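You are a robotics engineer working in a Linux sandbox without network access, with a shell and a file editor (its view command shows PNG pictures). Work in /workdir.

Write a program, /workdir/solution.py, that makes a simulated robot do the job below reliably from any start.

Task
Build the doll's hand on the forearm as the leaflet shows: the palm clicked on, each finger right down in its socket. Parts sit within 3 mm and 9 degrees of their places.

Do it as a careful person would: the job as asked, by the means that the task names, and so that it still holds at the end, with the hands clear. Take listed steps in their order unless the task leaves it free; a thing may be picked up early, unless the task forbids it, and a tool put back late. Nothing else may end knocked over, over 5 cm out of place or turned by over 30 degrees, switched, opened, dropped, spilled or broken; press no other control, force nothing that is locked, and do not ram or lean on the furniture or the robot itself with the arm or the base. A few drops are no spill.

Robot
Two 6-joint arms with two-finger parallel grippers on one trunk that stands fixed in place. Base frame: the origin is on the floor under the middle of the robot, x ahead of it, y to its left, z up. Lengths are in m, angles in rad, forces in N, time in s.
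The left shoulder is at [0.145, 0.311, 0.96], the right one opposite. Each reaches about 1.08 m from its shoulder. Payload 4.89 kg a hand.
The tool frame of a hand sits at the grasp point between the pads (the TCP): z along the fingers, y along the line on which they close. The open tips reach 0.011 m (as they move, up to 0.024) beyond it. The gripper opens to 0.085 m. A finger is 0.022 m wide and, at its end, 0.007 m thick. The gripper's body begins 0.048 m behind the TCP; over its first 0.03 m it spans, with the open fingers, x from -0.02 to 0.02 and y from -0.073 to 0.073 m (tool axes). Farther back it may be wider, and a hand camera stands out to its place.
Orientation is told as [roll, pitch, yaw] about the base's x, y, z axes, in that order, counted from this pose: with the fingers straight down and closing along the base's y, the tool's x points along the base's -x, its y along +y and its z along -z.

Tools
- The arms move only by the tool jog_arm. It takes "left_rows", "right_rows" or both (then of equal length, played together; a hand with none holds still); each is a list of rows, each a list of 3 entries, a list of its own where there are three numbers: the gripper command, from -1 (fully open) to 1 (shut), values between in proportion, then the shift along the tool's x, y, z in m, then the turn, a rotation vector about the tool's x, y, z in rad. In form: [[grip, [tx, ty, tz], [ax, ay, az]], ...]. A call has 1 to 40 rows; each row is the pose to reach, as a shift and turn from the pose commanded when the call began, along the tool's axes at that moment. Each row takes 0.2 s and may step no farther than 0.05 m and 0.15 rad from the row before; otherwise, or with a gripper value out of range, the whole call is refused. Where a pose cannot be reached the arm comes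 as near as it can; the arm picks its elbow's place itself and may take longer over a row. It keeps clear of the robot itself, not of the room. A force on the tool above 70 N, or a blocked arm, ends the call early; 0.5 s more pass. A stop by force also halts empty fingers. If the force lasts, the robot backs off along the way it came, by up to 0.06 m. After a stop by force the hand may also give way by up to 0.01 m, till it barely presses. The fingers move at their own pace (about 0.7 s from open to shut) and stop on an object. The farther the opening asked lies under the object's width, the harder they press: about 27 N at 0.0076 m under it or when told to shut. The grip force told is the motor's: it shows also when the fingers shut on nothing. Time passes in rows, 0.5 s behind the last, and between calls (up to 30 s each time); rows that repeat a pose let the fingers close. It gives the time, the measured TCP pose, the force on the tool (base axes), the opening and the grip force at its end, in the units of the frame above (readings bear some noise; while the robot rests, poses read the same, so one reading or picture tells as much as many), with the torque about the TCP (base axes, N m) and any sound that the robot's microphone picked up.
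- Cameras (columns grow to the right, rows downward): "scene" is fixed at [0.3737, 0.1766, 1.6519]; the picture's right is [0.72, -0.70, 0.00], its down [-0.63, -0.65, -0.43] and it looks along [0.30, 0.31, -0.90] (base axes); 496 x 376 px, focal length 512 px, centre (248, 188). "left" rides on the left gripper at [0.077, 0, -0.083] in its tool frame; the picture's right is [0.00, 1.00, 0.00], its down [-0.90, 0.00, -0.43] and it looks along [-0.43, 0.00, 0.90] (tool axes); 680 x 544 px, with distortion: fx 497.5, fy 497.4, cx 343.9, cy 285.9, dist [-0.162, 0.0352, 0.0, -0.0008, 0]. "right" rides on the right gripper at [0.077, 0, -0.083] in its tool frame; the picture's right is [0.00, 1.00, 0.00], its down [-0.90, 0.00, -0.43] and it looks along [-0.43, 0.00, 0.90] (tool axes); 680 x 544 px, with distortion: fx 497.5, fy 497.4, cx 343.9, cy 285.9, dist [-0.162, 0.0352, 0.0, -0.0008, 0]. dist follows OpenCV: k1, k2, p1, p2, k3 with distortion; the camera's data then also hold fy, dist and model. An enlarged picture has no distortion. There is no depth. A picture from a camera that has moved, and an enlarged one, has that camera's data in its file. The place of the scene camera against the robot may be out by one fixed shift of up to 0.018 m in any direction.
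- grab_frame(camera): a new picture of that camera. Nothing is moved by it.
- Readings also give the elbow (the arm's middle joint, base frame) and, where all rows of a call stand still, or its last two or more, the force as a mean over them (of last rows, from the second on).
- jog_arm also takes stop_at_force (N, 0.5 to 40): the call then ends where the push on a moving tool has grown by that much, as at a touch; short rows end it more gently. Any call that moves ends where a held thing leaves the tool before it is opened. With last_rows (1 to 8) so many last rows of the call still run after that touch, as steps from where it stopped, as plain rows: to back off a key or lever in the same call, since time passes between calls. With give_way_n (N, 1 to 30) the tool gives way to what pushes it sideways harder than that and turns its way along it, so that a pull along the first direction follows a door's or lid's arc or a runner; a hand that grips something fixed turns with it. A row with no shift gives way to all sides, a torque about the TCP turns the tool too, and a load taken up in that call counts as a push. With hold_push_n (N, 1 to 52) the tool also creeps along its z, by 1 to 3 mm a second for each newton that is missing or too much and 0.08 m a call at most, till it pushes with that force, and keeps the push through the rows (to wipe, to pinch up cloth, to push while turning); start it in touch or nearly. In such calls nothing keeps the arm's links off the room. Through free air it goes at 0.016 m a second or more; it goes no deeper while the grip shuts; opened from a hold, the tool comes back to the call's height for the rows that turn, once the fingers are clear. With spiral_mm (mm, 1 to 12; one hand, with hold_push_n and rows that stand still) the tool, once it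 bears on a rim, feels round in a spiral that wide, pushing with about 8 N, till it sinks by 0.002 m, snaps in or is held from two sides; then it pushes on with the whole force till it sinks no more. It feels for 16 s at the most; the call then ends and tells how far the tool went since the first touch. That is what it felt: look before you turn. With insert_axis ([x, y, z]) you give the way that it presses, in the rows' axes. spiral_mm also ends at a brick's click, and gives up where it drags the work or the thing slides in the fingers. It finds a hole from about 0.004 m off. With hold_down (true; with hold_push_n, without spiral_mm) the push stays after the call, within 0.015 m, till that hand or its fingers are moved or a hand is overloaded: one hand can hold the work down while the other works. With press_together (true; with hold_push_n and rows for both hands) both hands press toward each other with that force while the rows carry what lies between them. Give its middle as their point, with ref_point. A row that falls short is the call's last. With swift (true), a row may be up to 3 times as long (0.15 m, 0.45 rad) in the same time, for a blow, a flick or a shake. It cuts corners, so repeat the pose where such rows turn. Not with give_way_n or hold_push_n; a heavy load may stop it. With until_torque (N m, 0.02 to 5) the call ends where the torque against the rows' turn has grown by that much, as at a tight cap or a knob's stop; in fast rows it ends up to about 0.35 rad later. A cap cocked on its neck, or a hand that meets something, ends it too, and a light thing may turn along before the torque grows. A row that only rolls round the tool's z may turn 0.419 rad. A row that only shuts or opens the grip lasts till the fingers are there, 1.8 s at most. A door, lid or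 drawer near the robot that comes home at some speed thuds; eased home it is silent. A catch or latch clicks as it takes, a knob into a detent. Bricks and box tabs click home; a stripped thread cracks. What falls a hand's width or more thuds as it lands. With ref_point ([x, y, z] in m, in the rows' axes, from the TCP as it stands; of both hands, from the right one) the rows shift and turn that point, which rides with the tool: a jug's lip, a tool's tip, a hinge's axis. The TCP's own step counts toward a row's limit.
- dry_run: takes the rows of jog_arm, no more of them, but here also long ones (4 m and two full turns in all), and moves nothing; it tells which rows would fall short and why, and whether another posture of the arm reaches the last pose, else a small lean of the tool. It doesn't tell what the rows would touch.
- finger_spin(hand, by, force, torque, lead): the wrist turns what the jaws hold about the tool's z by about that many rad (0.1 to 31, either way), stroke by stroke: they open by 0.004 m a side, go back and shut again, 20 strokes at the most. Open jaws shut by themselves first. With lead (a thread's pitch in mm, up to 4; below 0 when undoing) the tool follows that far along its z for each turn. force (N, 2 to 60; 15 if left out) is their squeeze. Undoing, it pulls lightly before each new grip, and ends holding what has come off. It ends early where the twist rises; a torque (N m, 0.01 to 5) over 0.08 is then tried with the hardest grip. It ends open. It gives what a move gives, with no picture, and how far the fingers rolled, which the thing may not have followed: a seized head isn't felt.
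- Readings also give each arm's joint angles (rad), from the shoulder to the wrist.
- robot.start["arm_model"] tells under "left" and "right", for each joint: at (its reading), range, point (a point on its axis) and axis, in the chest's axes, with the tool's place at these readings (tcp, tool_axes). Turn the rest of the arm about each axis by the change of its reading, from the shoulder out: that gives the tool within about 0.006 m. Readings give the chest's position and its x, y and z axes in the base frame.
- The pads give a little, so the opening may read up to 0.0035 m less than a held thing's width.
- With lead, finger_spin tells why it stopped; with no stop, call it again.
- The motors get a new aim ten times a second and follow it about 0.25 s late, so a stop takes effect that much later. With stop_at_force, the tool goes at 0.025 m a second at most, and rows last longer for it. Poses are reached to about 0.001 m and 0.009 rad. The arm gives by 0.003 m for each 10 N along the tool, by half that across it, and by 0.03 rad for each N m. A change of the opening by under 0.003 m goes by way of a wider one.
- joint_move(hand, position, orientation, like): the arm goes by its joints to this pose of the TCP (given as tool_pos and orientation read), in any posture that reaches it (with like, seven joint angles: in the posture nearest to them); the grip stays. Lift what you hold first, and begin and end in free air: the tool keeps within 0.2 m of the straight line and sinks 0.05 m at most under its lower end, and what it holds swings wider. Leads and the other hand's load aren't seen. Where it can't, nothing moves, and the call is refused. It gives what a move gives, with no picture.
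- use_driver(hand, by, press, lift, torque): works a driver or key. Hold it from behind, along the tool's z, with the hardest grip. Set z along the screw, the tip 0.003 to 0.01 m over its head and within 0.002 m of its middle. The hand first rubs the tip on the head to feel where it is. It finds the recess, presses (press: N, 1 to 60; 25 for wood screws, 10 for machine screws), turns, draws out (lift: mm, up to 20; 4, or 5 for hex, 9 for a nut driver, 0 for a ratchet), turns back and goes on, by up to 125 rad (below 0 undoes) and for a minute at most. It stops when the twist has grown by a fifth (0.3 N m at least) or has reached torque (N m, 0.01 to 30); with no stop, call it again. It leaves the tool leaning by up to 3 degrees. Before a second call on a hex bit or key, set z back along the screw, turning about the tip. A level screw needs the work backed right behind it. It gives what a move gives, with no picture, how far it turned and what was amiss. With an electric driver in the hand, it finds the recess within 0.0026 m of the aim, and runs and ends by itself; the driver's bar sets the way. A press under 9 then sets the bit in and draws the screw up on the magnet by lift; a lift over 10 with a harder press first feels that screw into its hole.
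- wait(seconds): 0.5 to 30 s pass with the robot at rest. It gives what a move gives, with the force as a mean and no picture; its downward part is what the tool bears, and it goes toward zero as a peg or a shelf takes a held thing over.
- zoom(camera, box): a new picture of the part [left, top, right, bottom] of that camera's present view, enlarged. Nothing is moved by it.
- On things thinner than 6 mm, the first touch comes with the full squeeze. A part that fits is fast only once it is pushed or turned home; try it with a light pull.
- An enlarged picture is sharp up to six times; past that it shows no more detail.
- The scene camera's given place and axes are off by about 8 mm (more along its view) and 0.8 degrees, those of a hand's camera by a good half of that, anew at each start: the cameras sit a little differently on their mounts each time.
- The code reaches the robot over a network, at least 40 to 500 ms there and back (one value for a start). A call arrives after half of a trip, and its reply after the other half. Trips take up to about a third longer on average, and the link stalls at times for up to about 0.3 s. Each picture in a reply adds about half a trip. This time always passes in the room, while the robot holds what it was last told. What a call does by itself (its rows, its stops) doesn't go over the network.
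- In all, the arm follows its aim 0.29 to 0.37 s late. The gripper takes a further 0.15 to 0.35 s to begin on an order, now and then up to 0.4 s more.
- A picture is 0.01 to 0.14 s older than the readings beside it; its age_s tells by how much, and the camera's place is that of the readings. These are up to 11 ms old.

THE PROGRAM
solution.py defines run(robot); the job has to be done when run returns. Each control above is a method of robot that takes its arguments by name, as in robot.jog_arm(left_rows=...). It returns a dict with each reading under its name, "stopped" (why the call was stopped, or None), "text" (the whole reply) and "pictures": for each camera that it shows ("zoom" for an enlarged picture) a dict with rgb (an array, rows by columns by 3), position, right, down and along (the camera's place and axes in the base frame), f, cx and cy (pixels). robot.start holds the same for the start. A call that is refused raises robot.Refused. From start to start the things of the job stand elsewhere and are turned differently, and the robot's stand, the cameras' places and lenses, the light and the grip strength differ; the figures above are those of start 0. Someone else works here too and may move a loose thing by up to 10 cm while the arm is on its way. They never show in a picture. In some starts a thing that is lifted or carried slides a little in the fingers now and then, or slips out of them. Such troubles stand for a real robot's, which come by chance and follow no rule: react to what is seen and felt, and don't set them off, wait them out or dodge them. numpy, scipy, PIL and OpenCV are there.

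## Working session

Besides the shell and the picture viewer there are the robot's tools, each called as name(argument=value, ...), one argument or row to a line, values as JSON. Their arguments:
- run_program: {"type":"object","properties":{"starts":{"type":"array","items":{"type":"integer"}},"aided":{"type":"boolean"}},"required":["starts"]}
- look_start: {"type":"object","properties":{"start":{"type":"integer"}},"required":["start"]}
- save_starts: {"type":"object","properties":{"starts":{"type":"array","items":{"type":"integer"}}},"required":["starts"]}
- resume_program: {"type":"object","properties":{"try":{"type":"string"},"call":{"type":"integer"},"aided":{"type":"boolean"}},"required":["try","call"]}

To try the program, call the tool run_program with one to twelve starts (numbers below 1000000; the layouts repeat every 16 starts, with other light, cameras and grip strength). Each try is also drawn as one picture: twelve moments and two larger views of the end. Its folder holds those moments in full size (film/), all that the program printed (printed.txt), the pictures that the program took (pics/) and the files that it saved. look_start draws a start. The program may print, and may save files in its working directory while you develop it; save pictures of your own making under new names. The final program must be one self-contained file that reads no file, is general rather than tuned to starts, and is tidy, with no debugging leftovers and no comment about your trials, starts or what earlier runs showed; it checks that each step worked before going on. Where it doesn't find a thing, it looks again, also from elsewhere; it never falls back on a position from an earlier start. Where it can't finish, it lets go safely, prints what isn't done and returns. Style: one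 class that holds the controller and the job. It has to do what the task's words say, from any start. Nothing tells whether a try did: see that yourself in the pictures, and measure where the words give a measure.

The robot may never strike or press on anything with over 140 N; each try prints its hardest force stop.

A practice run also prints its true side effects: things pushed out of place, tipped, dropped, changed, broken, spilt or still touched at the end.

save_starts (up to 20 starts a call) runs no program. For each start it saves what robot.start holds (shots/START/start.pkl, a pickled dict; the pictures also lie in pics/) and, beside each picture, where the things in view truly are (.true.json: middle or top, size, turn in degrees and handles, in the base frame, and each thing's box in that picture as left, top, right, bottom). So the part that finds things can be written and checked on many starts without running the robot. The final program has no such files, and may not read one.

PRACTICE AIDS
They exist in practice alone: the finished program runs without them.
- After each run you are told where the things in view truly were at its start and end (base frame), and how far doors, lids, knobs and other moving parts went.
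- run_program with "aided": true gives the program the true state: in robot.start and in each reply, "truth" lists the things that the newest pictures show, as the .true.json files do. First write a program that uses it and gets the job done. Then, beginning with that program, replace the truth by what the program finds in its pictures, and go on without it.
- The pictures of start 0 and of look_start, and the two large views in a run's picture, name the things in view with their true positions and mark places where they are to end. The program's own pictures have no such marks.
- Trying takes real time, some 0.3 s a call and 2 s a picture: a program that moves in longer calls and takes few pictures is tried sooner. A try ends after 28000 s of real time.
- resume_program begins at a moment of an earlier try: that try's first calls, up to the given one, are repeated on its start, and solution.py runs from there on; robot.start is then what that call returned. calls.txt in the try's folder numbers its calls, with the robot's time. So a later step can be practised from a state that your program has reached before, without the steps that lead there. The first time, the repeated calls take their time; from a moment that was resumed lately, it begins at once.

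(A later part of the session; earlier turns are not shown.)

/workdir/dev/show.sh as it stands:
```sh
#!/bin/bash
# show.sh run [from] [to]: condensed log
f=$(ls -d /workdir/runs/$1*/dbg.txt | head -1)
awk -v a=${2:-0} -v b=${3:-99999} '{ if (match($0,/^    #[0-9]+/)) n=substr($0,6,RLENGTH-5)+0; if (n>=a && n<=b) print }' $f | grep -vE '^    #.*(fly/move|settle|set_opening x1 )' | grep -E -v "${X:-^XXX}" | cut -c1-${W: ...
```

```bash
cd /workdir; for r in 026_start33 026_start41 026_start36 026_start40; do echo "######## $r"; W=230 dev/show.sh $r 66 400 | grep -E "=====|plan |inspect \[|grasp \[|SETBACK|make_room|track_held" | head -34; done
```

```text
######## 026_start33
  grasp [0.1s] op 38.0 [-0.2 -0.9 -0.1] tilt 90 yaw -165 (true 90 -170 age 0)
  track_held [0.0s] q [0.6, 0.6, 0.6] in hand [-3.8  0.  22.8] moved [-0.3  0.   0.2] [-0. -0. -0.] vs truth [ 0.6 -0.6 -0.2] tilt 44 yaw 101 (true 44 -94 age 0)
  track_held [0.0s] q [0.5, 0.5, 0.21] in hand [-3.8  0.1 23.5] moved [-0.3  0.1  1. ] [-0.  0. -0.] vs truth [ 0.7 -0.7 -0.4] tilt 0 yaw 118 (true 1 -73 age 0)
===== palm
  inspect [2.3s] palm [ 0.4 -0.1  0.2] tilt 0 yaw 159 (true 0 159 age 0)
  plan [0.0s] direct True awk False leeway 0.002 cost 3.0 opening 26 in part [ 0.   0.  46.9] z [0.0, 0.0, -1.0] take [-10.8  -0.1  -0.1  -9.9] put [ 8. -0. -0. 50.]
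  grasp [0.1s] op 16.2 [ 0.2 -0.2  0.2] tilt 0 yaw 159 (true 0 159 age 0)
  SETBACK DROP the palm
===== palm
  inspect [3.5s] palm [0.8 0.4 0.6] tilt 101 yaw -142 (true 101 -143 age 0)
  plan [0.1s] direct False awk False leeway 0.002 cost 12.9 opening 64 in part [ 4.5 16.2 22. ] z [0.0, -1.0, -0.0] take [  6.1   1.2 -14.1 122.5] put [-4.4  0.   0.  34.4]
  grasp [0.1s] op 53.6 [-0.1 -0.2  0.8] tilt 101 yaw -143 (true 101 -142 age 0)
  track_held [0.1s] q [0.68, 0.68, 0.67] in hand [22.3 -4.4 16.6] moved [0.3 0.1 0.4] [-0.8  0.  -0.5] vs truth [-0.1  0.3  0.3] tilt 90 yaw 120 (true 90 122 age 0)
===== palm
  inspect [1.9s] palm [ 0.4  0.1 -0.4] tilt 91 yaw 122 (true 93 123 age 0)
  plan [0.2s] direct False awk False leeway 0.002 cost 11.9 opening 57 in part [-0.  17.4 41. ] z [0.0, -1.0, -0.0] take [-2.2 -0.8 -2.8 34.6] put [-3.6  0.   0.  33.6]
  grasp [0.1s] op 47.2 [ 0.4  0.5 -0.4] tilt 91 yaw 122 (true 96 124 age 0)
  track_held [0.1s] q [0.65, 0.65, 0.65] in hand [41.2 -0.1 16.5] moved [-0.4 -0.1  0.6] [-0.1  2.1 -0. ] vs truth [ 0.6  0.7 -1.5] tilt 92 yaw 120 (true 95 122 age 0)
===== palm
  inspect [1.6s] palm [ 0.2 -0.6 -0.4] tilt 91 yaw 121 (true 93 121 age 0)
  plan [0.2s] direct False awk False leeway 0.002 cost 11.9 opening 57 in part [ 0.  17.4 41. ] z [-0.0, -1.0, -0.0] take [  -2.    -0.6   -2.4 -147.3] put [-5.1  0.   0.  35.1]
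  grasp [0.1s] op 46.9 [-0.1 -0.9 -0.2] tilt 91 yaw 122 (true 95 121 age 0)
  track_held [0.1s] q [0.69, 0.68, 0.13] in hand [-41.8   0.5  18.2] moved [0.1 0.3 3.1] [ 0.1 -3.1 -0.3] vs truth [ 0.5  1.2 -1. ] tilt 93 yaw -60 (true 94 -61 age 0)
===== palm
  inspect [1.6s] palm [0.6 0.  1.6] tilt 95 yaw -61 (true 93 -61 age 0)
  plan [0.2s] direct False awk False leeway 0.002 cost 13.9 opening 58 in part [ 3.  17.2 24. ] z [-0.0, -1.0, -0.0] take [ -5.1  -4.8   1.9 -55.8] put [-4.1  0.  -0.  34.1]
  grasp [0.1s] op 48.8 [-0.4  0.6  0.4] tilt 95 yaw -61 (true 90 -61 age 0)
  track_held [0.0s] q [0.6, 0.6, 0.58] in hand [ 2.9 24.  18. ] moved [-0.3  0.3  0.4] [ 0.8  0.1 -0.2] vs truth [ 0.2  0.1 -0.8] tilt 89 yaw 30 (true 86 29 age 0)
===== palm
  inspect [1.7s] palm [-0.5 -0.4  0.5] tilt 93 yaw 30 (true 93 30 age 0)
  plan [0.1s] direct False awk True leeway 0.002 cost 12.9 opening 64 in part [ 4.5 16.2 22. ] z [-0.0, -1.0, -0.0] take [ -6.   -0.3   4.3 126.6] put [-4.3  0.   0.  34.3]
    #190 t=440 make_room/slide/fly/creep/move x17 at [550.4 361.4 803.1] rpy [ -0. -60.  -2.] err [-0.1 -0.8  0.7] [4. 2. 1.] F [0.0, 0.3, 1.1] op 0.0436 {'stop_at_force': 6}  
    #191 t=442 make_room/slide/creep/move x6 at [570.7 360.5 790.1] rpy [ -0. -60.  -2.] err [ 1.  -1.  -0.2] [4. 2. 1.] F [-1.2, -0.8, -0.2] op 0.0436 {'stop_at_force': 6}  
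    #192 t=443 make_room/slide/creep/move x4 at [584.1 359.6 782.4] rpy [ -0. -60.  -2.] err [ 1.  -1.4  0.3] [4. 2. 1.] F [0.2, -0.1, -0.8] op 0.0436 {'stop_at_force': 6}  
######## 026_start41
===== palm
  inspect [2.2s] palm [ 0.5 -0.2 -0.9] tilt 1 yaw -111 (true 0 -110 age 0)
  plan [0.0s] direct True awk False leeway 0.002 cost 3.0 opening 26 in part [ 0.   0.  46.9] z [0.0, 0.0, -1.0] take [-7.   0.4 -0.4 76.4] put [ 9.9 -0.   0.  71.2]
  grasp [0.1s] op 16.1 [ 0.3 -0.2 -0.8] tilt 1 yaw -111 (true 0 -111 age 0)
  SETBACK DROP the palm
===== palm
  inspect [3.7s] palm [ 0.9 -0.  -0.4] tilt 58 yaw -111 (true 57 -110 age 0)
  plan [0.2s] direct False awk True leeway 0.002 cost 12.9 opening 64 in part [ 4.5 16.2 22. ] z [-0.0, -1.0, -0.0] take [  4.6  35.    4.5 -27.7] put [-2.6  0.   0.  62.6]
    #94 t=226 make_room/slide/fly/creep/move x17 at [611. 374. 804.] rpy [ -0. -60.  21.] err [-1.2  2.1 -0. ] [ 3. -2. -0.] F [0.3, 0.2, 0.2] op 0.0432 {'stop_at_force': 6}  
    #95 t=228 make_room/slide/creep/move x6 at [632.6 380.1 790.8] rpy [ -0. -60.  21.] err [-0.9 -0.1  0.9] [ 3. -2. -0.] F [0.0, -0.4, 0.2] op 0.0432 {'stop_at_force': 6}  
    #96 t=230 make_room/slide/creep/move x4 at [644.1 384.5 783. ] rpy [ -0. -60.  21.] err [-0.3 -0.1  0.5] [ 3. -2. -0.] F [-0.4, -0.1, 0.5] op 0.0432 {'stop_at_force': 6}  
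    #97 t=232 make_room/slide/set_opening x4 at [643.9 384.9 783.2] rpy [ -0. -60.  21.] err [-0.4  0.4  0.2] [ 2. -1. -0.] F [0.1, 1.5, 0.7] op 0.0341   
    #98 t=236 make_room/slide/move x15 at [609.4 392.6 782.8] rpy [ -0. -60.  21.] err [ 0.5 -1.9  1.5] [ 3.  2. -2.] F [4.2, -2.4, -0.3] op 0.0341 {'stop_at_force': 25}  
    #99 t=238 make_room/slide/let_go/set_opening x3 at [609.2 392.6 782.8] rpy [ -0. -60.  21.] err [ 0.1  0.1 -0.2] [0. 0. 0.] F [0.0, 0.2, 0.0] op 0.0432   
    #100 t=240 make_room/slide/let_go x6 at [561.1 374.2 813.9] rpy [ -0. -60.  21.] err [-1.   0.1 -2.3] [0. 0. 0.] F [0.8, -0.1, -1.1] op 0.0432   
    #103 t=246 PIC[30] make_room/slide/follow_stand
  make_room [0.4s] slid [-34.1   8.2   0. ] 0.0
===== palm
  inspect [1.7s] palm [1.1 0.4 0.4] tilt 93 yaw -111 (true 93 -112 age 0)
  plan [0.1s] direct False awk False leeway 0.002 cost 11.9 opening 57 in part [-0.  17.4 41. ] z [0.0, -1.0, -0.0] take [  7.2  -3.5   0.8 151.7] put [-1.6  0.   0.  61.6]
  grasp [0.1s] op 47.2 [0.  0.2 0.5] tilt 93 yaw -112 (true 93 -112 age 0)
  track_held [0.0s] q [0.67, 0.68, 0.67] in hand [40.9  0.3 18.7] moved [ 0.  -0.2  1.1] [-0.4 -0.3  0.4] vs truth [-0.8 -0.4 -0.1] tilt 90 yaw 150 (true 91 151 age 0)
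===== palm
  inspect [1.6s] palm [ 0.6 -0.5 -0.2] tilt 92 yaw 151 (true 93 151 age 0)
  plan [0.2s] direct False awk False leeway 0.002 cost 11.9 opening 57 in part [ 0.  17.4 41. ] z [-0.0, -1.0, -0.0] take [  -0.2   -1.2   -2.8 -118.9] put [-4.2  0.   0.  64.2]
  grasp [0.1s] op 47.3 [ 0.3  0.8 -0.1] tilt 92 yaw 151 (true 93 152 age 0)
  track_held [0.1s] q [0.7, 0.71, 0.13] in hand [-39.8   1.1  16.6] moved [ 1.4  0.6 -0.3] [ 0.5 -0.7 -0.9] vs truth [-0.8 -0.3 -0.9] tilt 91 yaw -29 (true 91 -29 age 0)
===== palm
  inspect [1.6s] palm [-0.5  0.   0.1] tilt 95 yaw -30 (true 93 -30 age 0)
  plan [0.1s] direct False awk True leeway 0.002 cost 13.9 opening 58 in part [ 3.  17.2 24. ] z [-0.0, -1.0, -0.0] take [ -3.8  -5.6   2.6 -26.1] put [-2.7  0.  -0.  62.7]
  make_room [0.0s] slid [-34.1   8.2   0. ] 0.0
  grasp [0.1s] op 48.0 [-0.8  0.1  0.1] tilt 95 yaw -30 (true 94 -30 age 0)
  track_held [0.0s] q [0.7, 0.7, 0.36] in hand [ 2.5 24.4 16.9] moved [-1.1  0.5 -0.4] [0.3 2.2 0.1] vs truth [-0.7 -0.7 -0.5] tilt 90 yaw 60 (true 89 60 age 0)
===== palm
######## 026_start36
===== palm
  inspect [2.7s] palm [0.7 0.3 0.2] tilt 1 yaw -101 (true 0 -101 age 0)
  plan [0.0s] direct True awk False leeway 0.002 cost 3.0 opening 26 in part [ 0.   0.  46.9] z [0.0, 0.0, -1.0] take [-2.7  0.4 -0.3 81.7] put [10.  -0.  -0.  48.8]
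  grasp [0.1s] op 16.6 [0.1 0.4 0.2] tilt 0 yaw -101 (true 2 -101 age 0)
  SETBACK DROP the palm
===== palm
  inspect [3.3s] palm None
  inspect [0.2s] palm None
  inspect [0.2s] palm None
  inspect [0.8s] palm None
  inspect [0.2s] palm None
  inspect [1.5s] palm None
  inspect [0.2s] palm None
  inspect [0.1s] palm None
  inspect [0.2s] palm None
  inspect [4.1s] palm [-1.1  3.1  5.2] tilt 157 yaw -153 (true 121 42 age 0)
  plan [0.0s] None
    #162 t=422 make_room/slide/fly/creep/move x15 at [693.9 495.5 795.6] rpy [0. 0. 3.] err [ 0.4 -0.8  0. ] [-0.  1. -0.] F [-0.3, -0.8, -0.5] op 0.085 {'stop_at_force': 6}  
    #163 t=424 make_room/slide/creep/move x6 at [694.9 495.  770.7] rpy [0. 0. 3.] err [-0.5 -1.3 -0.1] [-0.  1. -0.] F [-0.1, -0.5, -0.4] op 0.085 {'stop_at_force': 6}  
    #164 t=426 make_room/slide/creep/move x4 at [693.9 495.  755.6] rpy [0. 0. 3.] err [ 0.4 -1.3  0. ] [-0.  1. -0.] F [0.2, -1.2, 0.0] op 0.085 {'stop_at_force': 6}  
    #165 t=428 make_room/slide/set_opening x4 at [693.8 495.5 756.6] rpy [0. 0. 3.] err [ 0.4 -0.4 -1. ] [-4. -0. -0.] F [-1.4, 0.2, 4.2] op 0.0799   
    #166 t=432 make_room/slide/move x15 at [685.1 532.6 756.5] rpy [0. 0. 3.] err [-0.4  0.5  0.1] [-2.  0. -0.] F [0.1, 0.0, -1.1] op 0.0799 {'stop_at_force': 25}  
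    #167 t=434 make_room/slide/let_go/set_opening x3 at [685.1 532.7 756.8] rpy [-0.  0.  3.] err [-0.3  0.5 -0.2] [ 7.  2. -0.] F [0.0, -0.7, 0.8] op 0.0851   
    #168 t=435 make_room/slide/let_go x6 at [685.4 532.2 814.2] rpy [-0.  0.  3.] err [-0.4 -0.2  0.5] [ 6.  2. -0.] F [0.0, -0.2, -0.5] op 0.0851   
    #171 t=439 PIC[64] make_room/slide/follow_stand
  make_room [0.4s] slid 0.0 [-9.2 36.3  0. ]
===== palm
  inspect [2.9s] palm [  6.7  -4.2 -18.9] tilt 119 yaw -20 (true 66 -156 age 0)
  plan [0.1s] None
    #178 t=458 make_room/slide/fly/creep/move x17 at [617.6 392.2 802.7] rpy [ -0. -60.  -1.] err [-0.   0.2  1.1] [ 4.  0. -1.] F [0.2, -0.5, 0.3] op 0.0437 {'stop_at_force': 6}  
    #179 t=460 make_room/slide/creep/move x6 at [638.7 391.2 790.3] rpy [ -0. -60.  -1.] err [ 0.2 -0.3  0.6] [ 4.  0. -1.] F [0.4, 0.7, -0.1] op 0.0437 {'stop_at_force': 6}  
    #180 t=462 make_room/slide/creep/move x4 at [651.9 391.  782.3] rpy [ -0. -60.  -1.] err [ 0.5 -0.2  1. ] [ 4.  0. -1.] F [0.4, -0.2, -0.4] op 0.0437 {'stop_at_force': 6}  
    #181 t=464 make_room/slide/set_opening x4 at [651.8 391.2 782.4] rpy [ -0. -60.  -1.] err [0.3 0.1 0.6] [ 3.  0. -2.] F [0.4, -0.3, -0.2] op 0.034   
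    #182 t=467 make_room/slide/move x15 at [619.9 373.5 782.2] rpy [  0. -60.  -1.] err [1.4 0.8 1.6] [-1.  1. -1.] F [3.8, 2.2, 0.2] op 0.034 {'stop_at_force': 25}  
######## 026_start40
  SETBACK the gripper missed the cuff
===== cuff
  inspect [1.2s] cuff [-0.   0.5  3.9] tilt 13 yaw -170 (true 180 158 age 0)
  plan [0.5s] direct True awk False leeway 0.002 cost 5.2 opening 48 in part [-5.5  0.  25.6] z [0.26, 0.0, -0.97] take [  17.3   -0.9  -10.8 -143.5] put [ 11.1 -15.   -0.8  -2.8]
  SETBACK the gripper missed the cuff
===== cuff
  inspect [0.9s] cuff [-0.   0.3  4.2] tilt 14 yaw -163 (true 180 177 age 0)
  plan [0.2s] direct True awk False leeway 0.002 cost 4.5 opening 48 in part [ 8.5  0.  25.2] z [0.0, 0.0, -1.0] take [ 10.7 -13.9   1.5 -39.1] put [10.7 -0.  -0.  -2.3]
  SETBACK the cuff is not where it was
===== cuff
  inspect [0.6s] cuff None
  inspect [0.9s] cuff [-0.1  0.2  0.7] tilt 0 yaw 172 (true 180 179 age 0)
  plan [0.0s] direct True awk False leeway 0.002 cost 3.0 opening 48 in part [ 0.  0. 24.] z [0.0, 0.0, -1.0] take [ 6.4  0.  -0.  90.5] put [10.7 -0.  -0.  -2.3]
  grasp [0.1s] op 38.7 [-0.1 -0.1  0.7] tilt 0 yaw 97 (true 180 178 age 0)
  track_held [0.0s] q [0.58, 0.57, 0.57] in hand [-0.5  0.1 24.4] moved [-0.5  0.1  0.4] [-0.  -0.1 -0. ] vs truth [-0.2 -0.3  0.4] tilt 1 yaw 8 (true 179 89 age 0)
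  track_held [0.0s] q [0.54, 0.53, 0.11] in hand [-0.5  0.3 24.6] moved [-0.4  0.3  0.5] [-0.  -0.3 -0. ] vs truth [-0.6  0.2 -0.1] tilt 1 yaw 8 (true 180 89 age 0)
===== palm
  inspect [2.7s] palm [ 0.1  0.9 -0.1] tilt 1 yaw -101 (true 0 -101 age 0)
  plan [0.0s] direct True awk False leeway 0.002 cost 3.0 opening 26 in part [ 0.   0.  46.9] z [0.0, 0.0, -1.0] take [-0.8  0.5 -0.2 80.3] put [10.7 -0.  -0.  42.7]
  grasp [0.1s] op 16.3 [-0.2  0.4  0. ] tilt 0 yaw -100 (true 3 -100 age 0)
  SETBACK DROP the palm
===== palm
  inspect [1.6s] palm [ 0.6  0.3 -0.8] tilt 88 yaw -115 (true 90 -115 age 0)
  plan [0.6s] None
    #159 t=361 make_room/slide/fly/creep/move x17 at [562.8 367.5 801.1] rpy [ -1. -60.  24.] err [ 0.9 -1.9  2.6] [ 3.  2. -5.] F [-0.5, 1.3, 0.1] op 0.0432 {'stop_at_force': 6}  
    #160 t=363 make_room/slide/creep/move x5 at [579.7 376.6 791.3] rpy [  0. -60.  23.] err [-0.2 -0.3 -1. ] [-1. -4.  2.] F [-0.1, 0.7, 0.3] op 0.0432 {'stop_at_force': 6}  
    #161 t=365 make_room/slide/creep/move x4 at [591.2 383.7 782.8] rpy [  0. -60.  23.] err [ 0.5  1.7 -0.1] [-1. -4.  2.] F [0.3, 0.5, -0.2] op 0.0432 {'stop_at_force': 6}  
    #162 t=367 make_room/slide/set_opening x4 at [591.7 382.4 782.8] rpy [  0. -60.  23.] err [ 0.  -1.4 -0.1] [ 3. -0.  0.] F [1.4, -4.5, -0.1] op 0.0334   
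    #163 t=370 make_room/slide/move x14 at [562.  399.5 783.1] rpy [  1. -60.  23.] err [ 0.4 -1.9  1.5] [-2.  5.  6.] F [1.3, -2.3, -1.1] op 0.0338 {'stop_at_force': 25}  
    #164 t=372 make_room/slide/let_go/set_opening x3 at [561.  399.6 785.2] rpy [  1. -60.  23.] err [-1.4  0.5 -1.8] [-0.  0. -0.] F [1.1, -0.5, -0.1] op 0.0433   
    #165 t=374 make_room/slide/let_go x6 at [514.8 380.1 814.9] rpy [  1. -60.  23.] err [-0.3  0.6 -0.3] [-0.  0. -0.] F [0.2, -0.2, 0.5] op 0.0433   
    #168 t=380 PIC[49] make_room/slide/follow_stand
  make_room [0.5s] slid [-30.2  17.2   0. ] 0.0
===== palm
```

```bash
cd /workdir; W=200 dev/show.sh 026_start34 455 520 | grep -E "=====|plan |inspect|SETBACK|make_room" | head -14;  W=200 dev/show.sh 026_start36 74 190 | grep -E "=====|plan |inspect|SETBACK|make_room \[|PIC" | tail -32; W=200 dev/show.sh 026_start40 30 182 | grep -E "=====|plan |inspect|SETBACK|make_room \[|grasp \[|grasp$"
```

```text
  SETBACK DROP the ring
===== ring
    #473 t=1246 PIC[121] locate/inspect/look_twice
    #475 t=1249 PIC[122] locate/inspect/look_twice
  inspect [0.7s] ring [ 0.6 -0.2 -0.6] tilt 0 yaw -179 (true 0 71 age 0)
  plan [3.6s] None
  make_room [0.0s] slid [-31.1 -16.8   0. ] [ 9.8 35.7  0. ]
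  SETBACK there is no room to take the ring
===== ring
    #479 t=1259 PIC[124] locate/inspect/look_twice
    #481 t=1262 PIC[125] locate/inspect/look_twice
  inspect [0.7s] ring [ 0.4 -0.  -0.6] tilt 0 yaw -166 (true 0 71 age 0)
  plan [3.6s] None
  make_room [0.0s] slid [-31.1 -16.8   0. ] [ 9.8 35.7  0. ]
    #129 t=327 PIC[48] locate
    #131 t=338 PIC[49] locate
    #133 t=343 PIC[50] locate
    #135 t=346 PIC[51] locate
    #137 t=351 PIC[52] locate
    #139 t=358 PIC[53] locate/inspect/look_twice
    #141 t=360 PIC[54] locate/inspect/look_twice
  inspect [0.2s] palm None
    #143 t=365 PIC[55] locate/inspect/look_twice
    #145 t=367 PIC[56] locate/inspect/look_twice
  inspect [0.1s] palm None
    #147 t=371 PIC[57] locate
    #149 t=377 PIC[58] locate/inspect/look_twice
    #151 t=379 PIC[59] locate/inspect/look_twice
  inspect [0.2s] palm None
    #153 t=384 PIC[60] locate
    #155 t=397 PIC[61] locate
    #157 t=406 PIC[62] locate/inspect/look_twice
    #159 t=408 PIC[63] locate/inspect/look_twice
  inspect [4.1s] palm [-1.1  3.1  5.2] tilt 157 yaw -153 (true 121 42 age 0)
  plan [0.0s] None
    #171 t=439 PIC[64] make_room/slide/follow_stand
  make_room [0.4s] slid 0.0 [-9.2 36.3  0. ]
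===== palm
    #173 t=442 PIC[65] locate/inspect/look_twice
    #175 t=444 PIC[66] locate/inspect/look_twice
  inspect [2.9s] palm [  6.7  -4.2 -18.9] tilt 119 yaw -20 (true 66 -156 age 0)
  plan [0.1s] None
    #187 t=477 PIC[67] make_room/slide/follow_stand
  make_room [0.5s] slid [-31.3 -17.7   0. ] [-9.2 36.3  0. ]
===== palm
    #189 t=479 PIC[68] locate/inspect/look_twice
  grasp [0.1s] op 38.8 [-0.4 -0.3 -1.9] tilt 14 yaw -88 (true 17 12 age 0)
  SETBACK DROP the cuff
===== cuff
    #43 t=107 PIC[16] locate/inspect/look_twice
    #45 t=109 PIC[17] locate/inspect/look_twice
  inspect [0.8s] cuff [0.6 1.  4.2] tilt 14 yaw -157 (true 180 141 age 0)
  plan [0.1s] direct True awk False leeway 0.002 cost 3.8 opening 48 in part [ 4.9  0.  23.4] z [-0.26, 0.0, -0.97] take [18.1 -1.8 -7.3 34.4] put [  6.3  11.5   9.6 -39.4]
    #49 t=119 PIC[18] grasp
  SETBACK the gripper missed the cuff
===== cuff
    #59 t=139 PIC[20] locate/inspect/look_twice
    #61 t=141 PIC[21] locate/inspect/look_twice
  inspect [1.3s] cuff [ 0.4 -0.3  4.2] tilt 14 yaw 129 (true 180 150 age 0)
  plan [0.4s] direct True awk False leeway 0.002 cost 6.2 opening 43.0 in part [ 6.   0.  26.3] z [0.0, 0.0, -1.0] take [ 19.6  -4.7 -13.4 -10.4] put [11.  0. -0. -0.]
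    #65 t=153 PIC[22] grasp
  SETBACK the gripper missed the cuff
===== cuff
    #75 t=171 PIC[24] locate/inspect/look_twice
    #77 t=173 PIC[25] locate/inspect/look_twice
  inspect [1.2s] cuff [-0.   0.5  3.9] tilt 13 yaw -170 (true 180 158 age 0)
  plan [0.5s] direct True awk False leeway 0.002 cost 5.2 opening 48 in part [-5.5  0.  25.6] z [0.26, 0.0, -0.97] take [  17.3   -0.9  -10.8 -143.5] put [ 11.1 -15.   -0.8  -2.8]
    #81 t=188 PIC[26] grasp
  SETBACK the gripper missed the cuff
===== cuff
    #91 t=209 PIC[28] locate/inspect/look_twice
    #93 t=212 PIC[29] locate/inspect/look_twice
  inspect [0.9s] cuff [-0.   0.3  4.2] tilt 14 yaw -163 (true 180 177 age 0)
  plan [0.2s] direct True awk False leeway 0.002 cost 4.5 opening 48 in part [ 8.5  0.  25.2] z [0.0, 0.0, -1.0] take [ 10.7 -13.9   1.5 -39.1] put [10.7 -0.  -0.  -2.3]
    #97 t=222 PIC[30] grasp
  SETBACK the cuff is not where it was
===== cuff
    #102 t=230 PIC[32] locate/inspect/look_twice
    #104 t=232 PIC[33] locate/inspect/look_twice
  inspect [0.6s] cuff None
    #108 t=238 PIC[35] locate/inspect/look_twice
    #110 t=240 PIC[36] locate/inspect/look_twice
  inspect [0.9s] cuff [-0.1  0.2  0.7] tilt 0 yaw 172 (true 180 179 age 0)
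  plan [0.0s] direct True awk False leeway 0.002 cost 3.0 opening 48 in part [ 0.  0. 24.] z [0.0, 0.0, -1.0] take [ 6.4  0.  -0.  90.5] put [10.7 -0.  -0.  -2.3]
    #114 t=251 PIC[37] grasp
  grasp [0.1s] op 38.7 [-0.1 -0.1  0.7] tilt 0 yaw 97 (true 180 178 age 0)
===== palm
    #133 t=296 PIC[41] locate/inspect/look_twice
    #135 t=298 PIC[42] locate/inspect/look_twice
  inspect [2.7s] palm [ 0.1  0.9 -0.1] tilt 1 yaw -101 (true 0 -101 age 0)
  plan [0.0s] direct True awk False leeway 0.002 cost 3.0 opening 26 in part [ 0.   0.  46.9] z [0.0, 0.0, -1.0] take [-0.8  0.5 -0.2 80.3] put [10.7 -0.  -0.  42.7]
    #139 t=311 PIC[43] grasp
  grasp [0.1s] op 16.3 [-0.2  0.4  0. ] tilt 0 yaw -100 (true 3 -100 age 0)
  SETBACK DROP the palm
===== palm
    #154 t=345 PIC[47] locate/inspect/look_twice
    #156 t=347 PIC[48] locate/inspect/look_twice
  inspect [1.6s] palm [ 0.6  0.3 -0.8] tilt 88 yaw -115 (true 90 -115 age 0)
  plan [0.6s] None
  make_room [0.5s] slid [-30.2  17.2   0. ] 0.0
===== palm
    #170 t=382 PIC[50] locate/inspect/look_twice
    #172 t=385 PIC[51] locate/inspect/look_twice
  inspect [1.8s] palm [ 0.5  0.3 -1. ] tilt 88 yaw -115 (true 90 -115 age 0)
  plan [0.7s] None
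  make_room [0.0s] slid [-30.2  17.2   0. ] 0.0
  SETBACK there is no room to take the palm
===== palm
    #176 t=392 PIC[53] locate/inspect/look_twice
    #178 t=394 PIC[54] locate/inspect/look_twice
  inspect [1.6s] palm [ 0.2  0.4 -0.2] tilt 88 yaw -115 (true 90 -115 age 0)
  plan [0.8s] None
  make_room [0.0s] slid [-30.2  17.2   0. ] 0.0
  SETBACK there is no room to take the palm
===== palm
    #182 t=402 PIC[56] locate/inspect/look_twice
```

```bash
cd /workdir/dev; python3 k.py 026_start34:121-122 026_start36:62-63,65-66,68 026_start40:16-17,28,50-51 4 480
```

```text
(no output)
```

View /workdir/v/a.png

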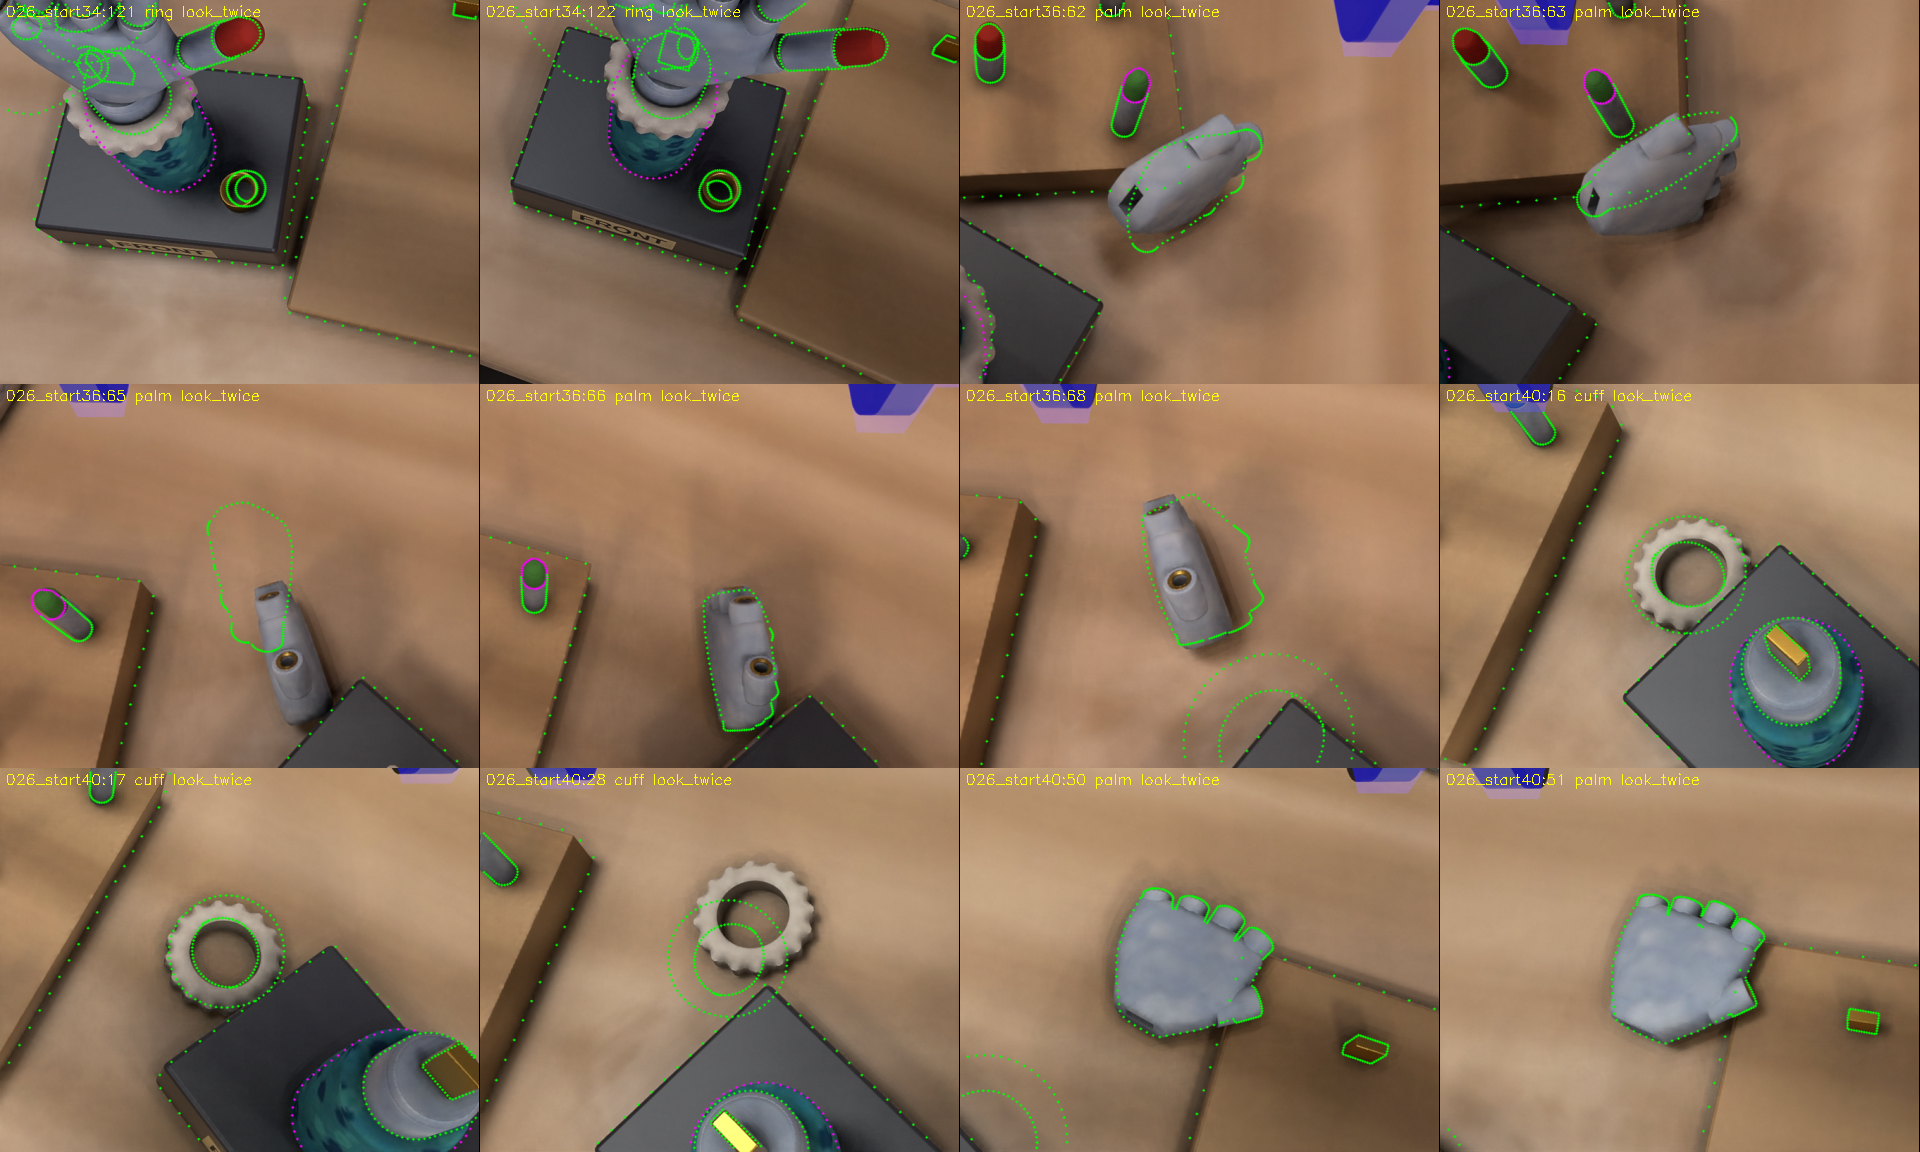

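```bash
cd /workdir; W=230 dev/show.sh 026_start40 47 86 | grep -E "grasp|SETBACK"; cd dev; python3 k.py 026_start40:16,18,20,22,26,37-40 3 600 raw
```

```text
    #48 t=119 grasp/fly/creep/move x15 at [645.  444.4 795.7] rpy [-7.  3. 52.] err [0.3 0.6 2. ] [-1.  0.  2.] F [0.1, 0.3, -0.5] op 0.0485 {'stop_at_force': 6}  
    #49 t=119 PIC[18] grasp
    #50 t=121 grasp/creep/move x4 at [645.9 443.1 788. ] rpy [-7.  3. 53.] err [-0.3 -0.2 -0.1] [-1.  2. -2.] F [0.0, 0.8, 1.0] op 0.0485 {'stop_at_force': 6}  
    #51 t=123 grasp/creep/move x6 at [648.2 439.7 759.1] rpy [-7.  3. 53.] err [-0.2 -0.5 -0.9] [-1.  2. -2.] F [0.4, 0.0, -0.8] op 0.0485 {'stop_at_force': 6}  
    #52 t=125 grasp/set_opening x4 at [648.3 439.6 763.5] rpy [-7.  3. 53.] err [ 0.1 -1.  -5.1] [ 1. -1. -1.] F [-2.9, -0.7, 11.0] op 0.0001   
    #53 t=128 grasp/let_go/set_opening x3 at [648.1 439.6 763.3] rpy [-7.  3. 53.] err [0.1 0.2 0.2] [-2.  2. -0.] F [0.0, -0.1, -0.7] op 0.048   
    #54 t=130 grasp/let_go x6 at [644.8 446.4 815.5] rpy [-7.  3. 53.] err [-1.   0.4  5.4] [-1.  1. -0.] F [-0.3, -0.9, 0.1] op 0.048   
  SETBACK the gripper missed the cuff
    #64 t=153 grasp/fly/creep/move x15 at [662.4 443.2 800.5] rpy [-12.  -7.  10.] err [-0.6 -0.6 -0.9] [ 1.  2. -2.] F [-0.1, -0.2, -0.8] op 0.0431 {'stop_at_force': 6}  
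    #65 t=153 PIC[22] grasp
    #66 t=155 grasp/creep/move x4 at [663.7 439.8 790.3] rpy [-12.  -7.  11.] err [-0.4 -1.9 -0.1] [ 1.  4. -2.] F [0.4, -0.4, -0.5] op 0.0431 {'stop_at_force': 6}  
    #67 t=157 grasp/creep/move x6 at [666.9 436.  759.2] rpy [-13.  -7.  11.] err [1.  0.6 1.2] [ 6. -2. -0.] F [-0.8, 0.3, 0.7] op 0.0431 {'stop_at_force': 6}  
    #68 t=160 grasp/set_opening x4 at [667.3 437.8 761.1] rpy [-12.  -7.  11.] err [-1.   1.3 -2.1] [-4. -3.  1.] F [-0.9, 4.1, 3.3] op 0.0096   
    #69 t=162 grasp/let_go/set_opening x3 at [667.4 437.8 761.2] rpy [-12.  -8.  11.] err [-0.1 -0.  -0.1] [ 0. -2.  0.] F [0.3, 0.4, -0.8] op 0.0427   
    #70 t=164 grasp/let_go x6 at [657.3 447.2 816.6] rpy [-12.  -8.  11.] err [ 0.9 -1.3  0.9] [-0. -1.  0.] F [-0.2, -0.8, 0.0] op 0.0427   
  SETBACK the gripper missed the cuff
    #80 t=188 grasp/fly/creep/move x15 at [664.8 427.7 798. ] rpy [   9.   -6. -127.] err [-2.3  0.6  1.4] [-0. -0. -2.] F [0.3, 1.1, -0.3] op 0.0482 {'stop_at_force': 6}  
    #81 t=188 PIC[26] grasp
    #82 t=190 grasp/creep/move x4 at [667.2 429.5 789.6] rpy [   9.   -6. -126.] err [ 0.7  0.5 -0.3] [ 1. -2. -3.] F [-0.1, -0.5, 1.1] op 0.0482 {'stop_at_force': 6}  
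    #83 t=192 grasp/creep/move x6 at [668.5 423.8 759.8] rpy [   9.   -6. -126.] err [-0.2  0.1  0. ] [ 1. -2. -3.] F [0.2, -0.7, -0.5] op 0.0482 {'stop_at_force': 6}  
    #84 t=194 grasp/set_opening x4 at [668.9 423.9 763.7] rpy [   9.   -6. -126.] err [-0.2  0.9 -3.8] [-2.  3. -2.] F [-0.5, -0.3, 9.5] op 0.0   
    #85 t=196 grasp/let_go/set_opening x3 at [668.7 424.  763.3] rpy [   9.   -6. -126.] err [ 0.  -0.3  0.4] [ 0. -0.  0.] F [0.6, 1.0, 0.1] op 0.0476   
    #86 t=198 grasp/let_go x6 at [665.1 433.5 817.9] rpy [   9.   -6. -126.] err [0.3 0.2 2.7] [ 0. -0.  0.] F [0.1, -0.2, 0.1] op 0.0476   
  SETBACK the gripper missed the cuff
```

View /workdir/v/a.png

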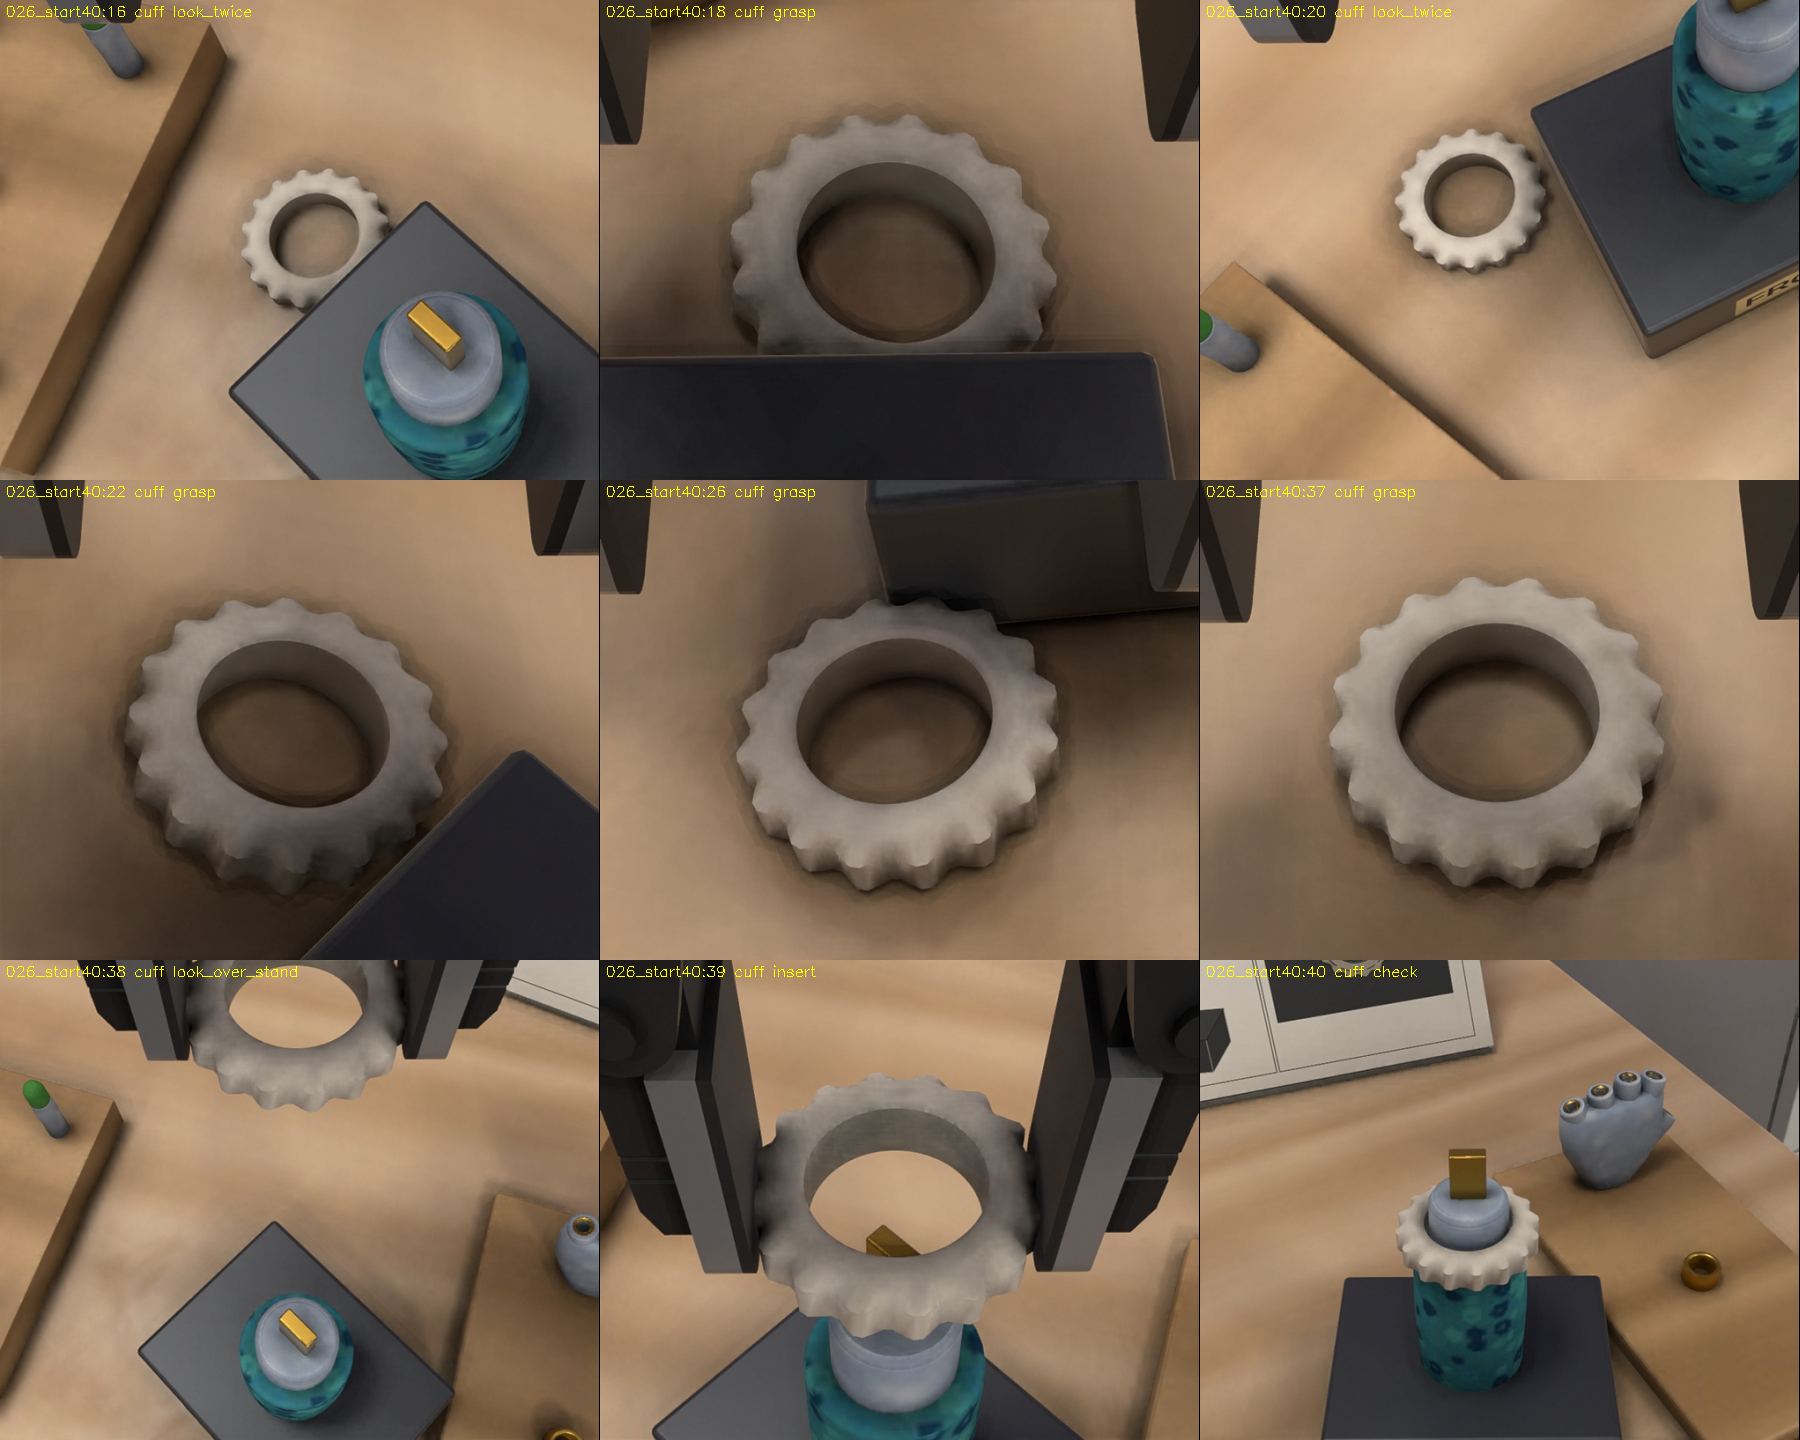

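```bash
cd /workdir/dev; cat g3.py; echo ------; cat g2.py; echo -----; cat g1.py; ls /workdir/runs/*/log.pkl | wc -l; du -sh /workdir/runs
```

```text
from g2 import *
def layouts():
    out=[]
    for d in sorted(glob.glob('/workdir/runs/018_start*')+glob.glob('/workdir/runs/017_start[012]')+glob.glob('/workdir/runs/019_start35')):
        start,states=pickle.load(open(d+'/states.pkl','rb'))
        for S in states.values():
            I=S['items']
            if I['palm'][1] and not S['held'] and all(I[k][0] is not None for k in I if 'finger' in k or k in('rack','board')) and (inv(I['stand'][0])@I['rack'][0])[0,3]<0: out.append((d[-9:],0,'pink finger',S,start,None)); break
    return out
def takeable(B,part):
    ob=np.vstack(B.clouds(part)); ob=ob[norm((ob-part.pose[:3,3])[:,:2],axis=1)<0.25]; ob=np.vstack([ob.T,np.ones(len(ob))])
    starts=[part.pose@s for s in part.turns]; B.leeway=4*MM
    for g in sorted(part.grips,key=lambda g:g.cost):
        if g.opening-g.width<6 and B.cheapest(starts,lambda t:0,g,ob,1e9)[1] is not None: return 'E' if g.width>20 else 'R'
    return '-'
def gap_to_base(stand,pts):
    q=np.abs(apply(inv(stand),pts)[:,:2])-[0.0444,0.0345]; return norm(np.maximum(q,0),axis=1).min()
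def slide(B,part,r):
    low=np.vstack([apply(i.pose,i.skin) for i in (B.rack,B.board,part)]); pts=apply(part.pose,part.skin)
    c=[shift(*(B.stand.pose@s)[:3,0]*r)@B.stand.pose for s in spins(24)]
    c=[p for p in c if gap_to_base(p,low)>min(1*MM,gap_to_base(B.stand.pose,low))]
    return max(c,key=lambda p:gap_to_base(p,pts)+0.5*gap_to_base(p,[pts.mean(0)]),default=B.stand.pose)
if __name__=='__main__':
  rng=np.random.default_rng(int(sys.argv[1])); Ls=layouts(); tally=[]
  for k in range(45):
    c=Ls[k%len(Ls)]; B,_=setup(c); j=rng.integers(5); part=B.fingers[j]
    for f in B.fingers[:j]: f.done=True
    edge=(inv(B.stand.pose)@B.rack.pose)[0,3]+0.04; ob=np.vstack([apply(i.pose,i.skin) for i in (B.rack,B.stand)])
    for _ in range(3000):
        L=FINGERS[part.colour][0]*MM
        part.pose=B.stand.pose@shift(rng.uniform(edge-0.01,-0.035),rng.uniform(-0.06,0.06),0.0043)@turn(0,0,rng.uniform(0,6.28))@turn(0,np.pi/2,0)@shift(0,0,-L/2)
        ax=apply(part.pose,[(0,0,z) for z in np.linspace(0.003,L-0.003,8)])
        if gap_to_base(B.stand.pose,ax)>0.0042 and (np.abs(apply(inv(B.rack.pose),ax)[:,:2])-[0.04,0.065]).max(1).min()>0.0042: break
    home=B.stand.pose; r=[takeable(B,part)]
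    if r[0]=='-':
        for d in (0.042,0.09):
            B.stand.pose=slide(B,part,d); r.append(takeable(B,part)); B.stand.pose=home
        p=part.pose; shove(B,B.rack,0.035); part.pose=p; r.append(takeable(B,part))
        B.stand.pose=slide(B,part,0.042); r.append(takeable(B,part))
    tally.append(''.join(r))
  print(len(Ls),tally)
------
from k import *
def setup(c):
    n,i,name,S,start,T=c
    B=fresh(); B.shoulder=np.add(start['chest position'],start['arm_model']['left']['point'][0]); B.bench=S['bench']
    for it in items(B):
        it.pose,it.done=S['items'].get(it.name,(None,False))
    return B,named(B,name)
def tryplan(B,part):
    t=time.process_time()
    try: r=B.plan(part)
    except Setback: r=None
    r=r and (r.grip,r.start,r.goal,(r.direct,r.awkward))
    return (f'direct {r[3]} w {r[0].width} gap {(r[0].opening-r[0].width)/2} lw {B.leeway} take {(B.posture(r[1]@r[0].pose)[0]/DEG).round()}' if r else 'NONE')+' %.0fs'%(time.process_time()-t)
def shove(B,slab,d):
    way=B.stand.pose[:3,0]*np.sign((inv(B.stand.pose)@slab.pose)[0,3])*d
    for it in (*B.parts,slab):
        if it.pose is not None and not it.done and (abs(apply(inv(slab.pose)@it.pose,it.middle)[:2])<slab.skin.max(0)[:2]).all(): it.pose=shift(*way)@it.pose
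def room(B,part):
    def fly(t): B.tool=B.aim=t; B.said=str((B.posture(t)[0]/DEG).round())
    def move(t,*a,**k): B.tool=t
    B.fly=B.creep=fly; B.move=move; B.let_go=B.follow_stand=lambda *a:None; B.set_opening=lambda o,n: o and setattr(B,'opening',80 if o>80 else 33)
    try: B.make_room(part)
    except Setback as e: return 'CANNOT '
    return f'slid {[((i.slid+np.zeros(3))@B.stand.pose[:3,:2]*1e3).round().tolist() for i in (B.stand,B.rack)]} by {B.said} '
if __name__=='__main__':
  for c in pickle.load(open('cases.pkl','rb')):
    if '019' not in c[0]: continue
    B,part=setup(c); a=tryplan(B,part); b=''
    if 'NONE' in a and part.kind=='finger':
        b=room(B,part)+tryplan(B,part)
        if 'NONE' in b: b+=' | '+room(B,part)+tryplan(B,part)
    print(c[:3],a,'|',b)
-----
from k import *
# collect the states at "no room"
cases=[]
for d in sorted(glob.glob('/workdir/runs/019_start*')+glob.glob('/workdir/runs/018_start*')):
    txt=open(d+'/dbg.txt').read().split('\n'); L=load(d.split('/')[-1]); start=pickle.load(open(d+'/states.pkl','rb'))[0]
    last=None; seen=set()
    for l in txt:
        m=re.search(r'PIC\[(\d+)\]',l)
        if m: last=int(m[1])
        m=re.search(r'no room to take the (.*)',l)
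        if m and m[1] not in seen:
            seen.add(m[1]); e=L[last]; S=e.get('after',e['before'])
            cases.append((d.split('/')[-1],last,m[1],S,start,e['T']))
pickle.dump(cases,open('cases.pkl','wb'))
for n,i,name,S,start,T in cases:
    I=S['items']; st=inv(I['stand'][0]); p=st@I[name][0]
    B=HandBuilder(Fake()); part=named(B,name)
    rk=I['rack'][0]; bd=I['board'][0]
    print(n,i,name,'origin',(p[:3,3]*1e3).round(),'axis',p[:3,2],'rack',rk is not None and ((st@rk)[:2,3]*1e3).round(),'board',bd is not None and ((st@bd)[:2,3]*1e3).round(),err(T,part,I[name][0]),[k.split()[0] for k,v in I.items() if v[1]])
60
2.6G	/workdir/runs
```

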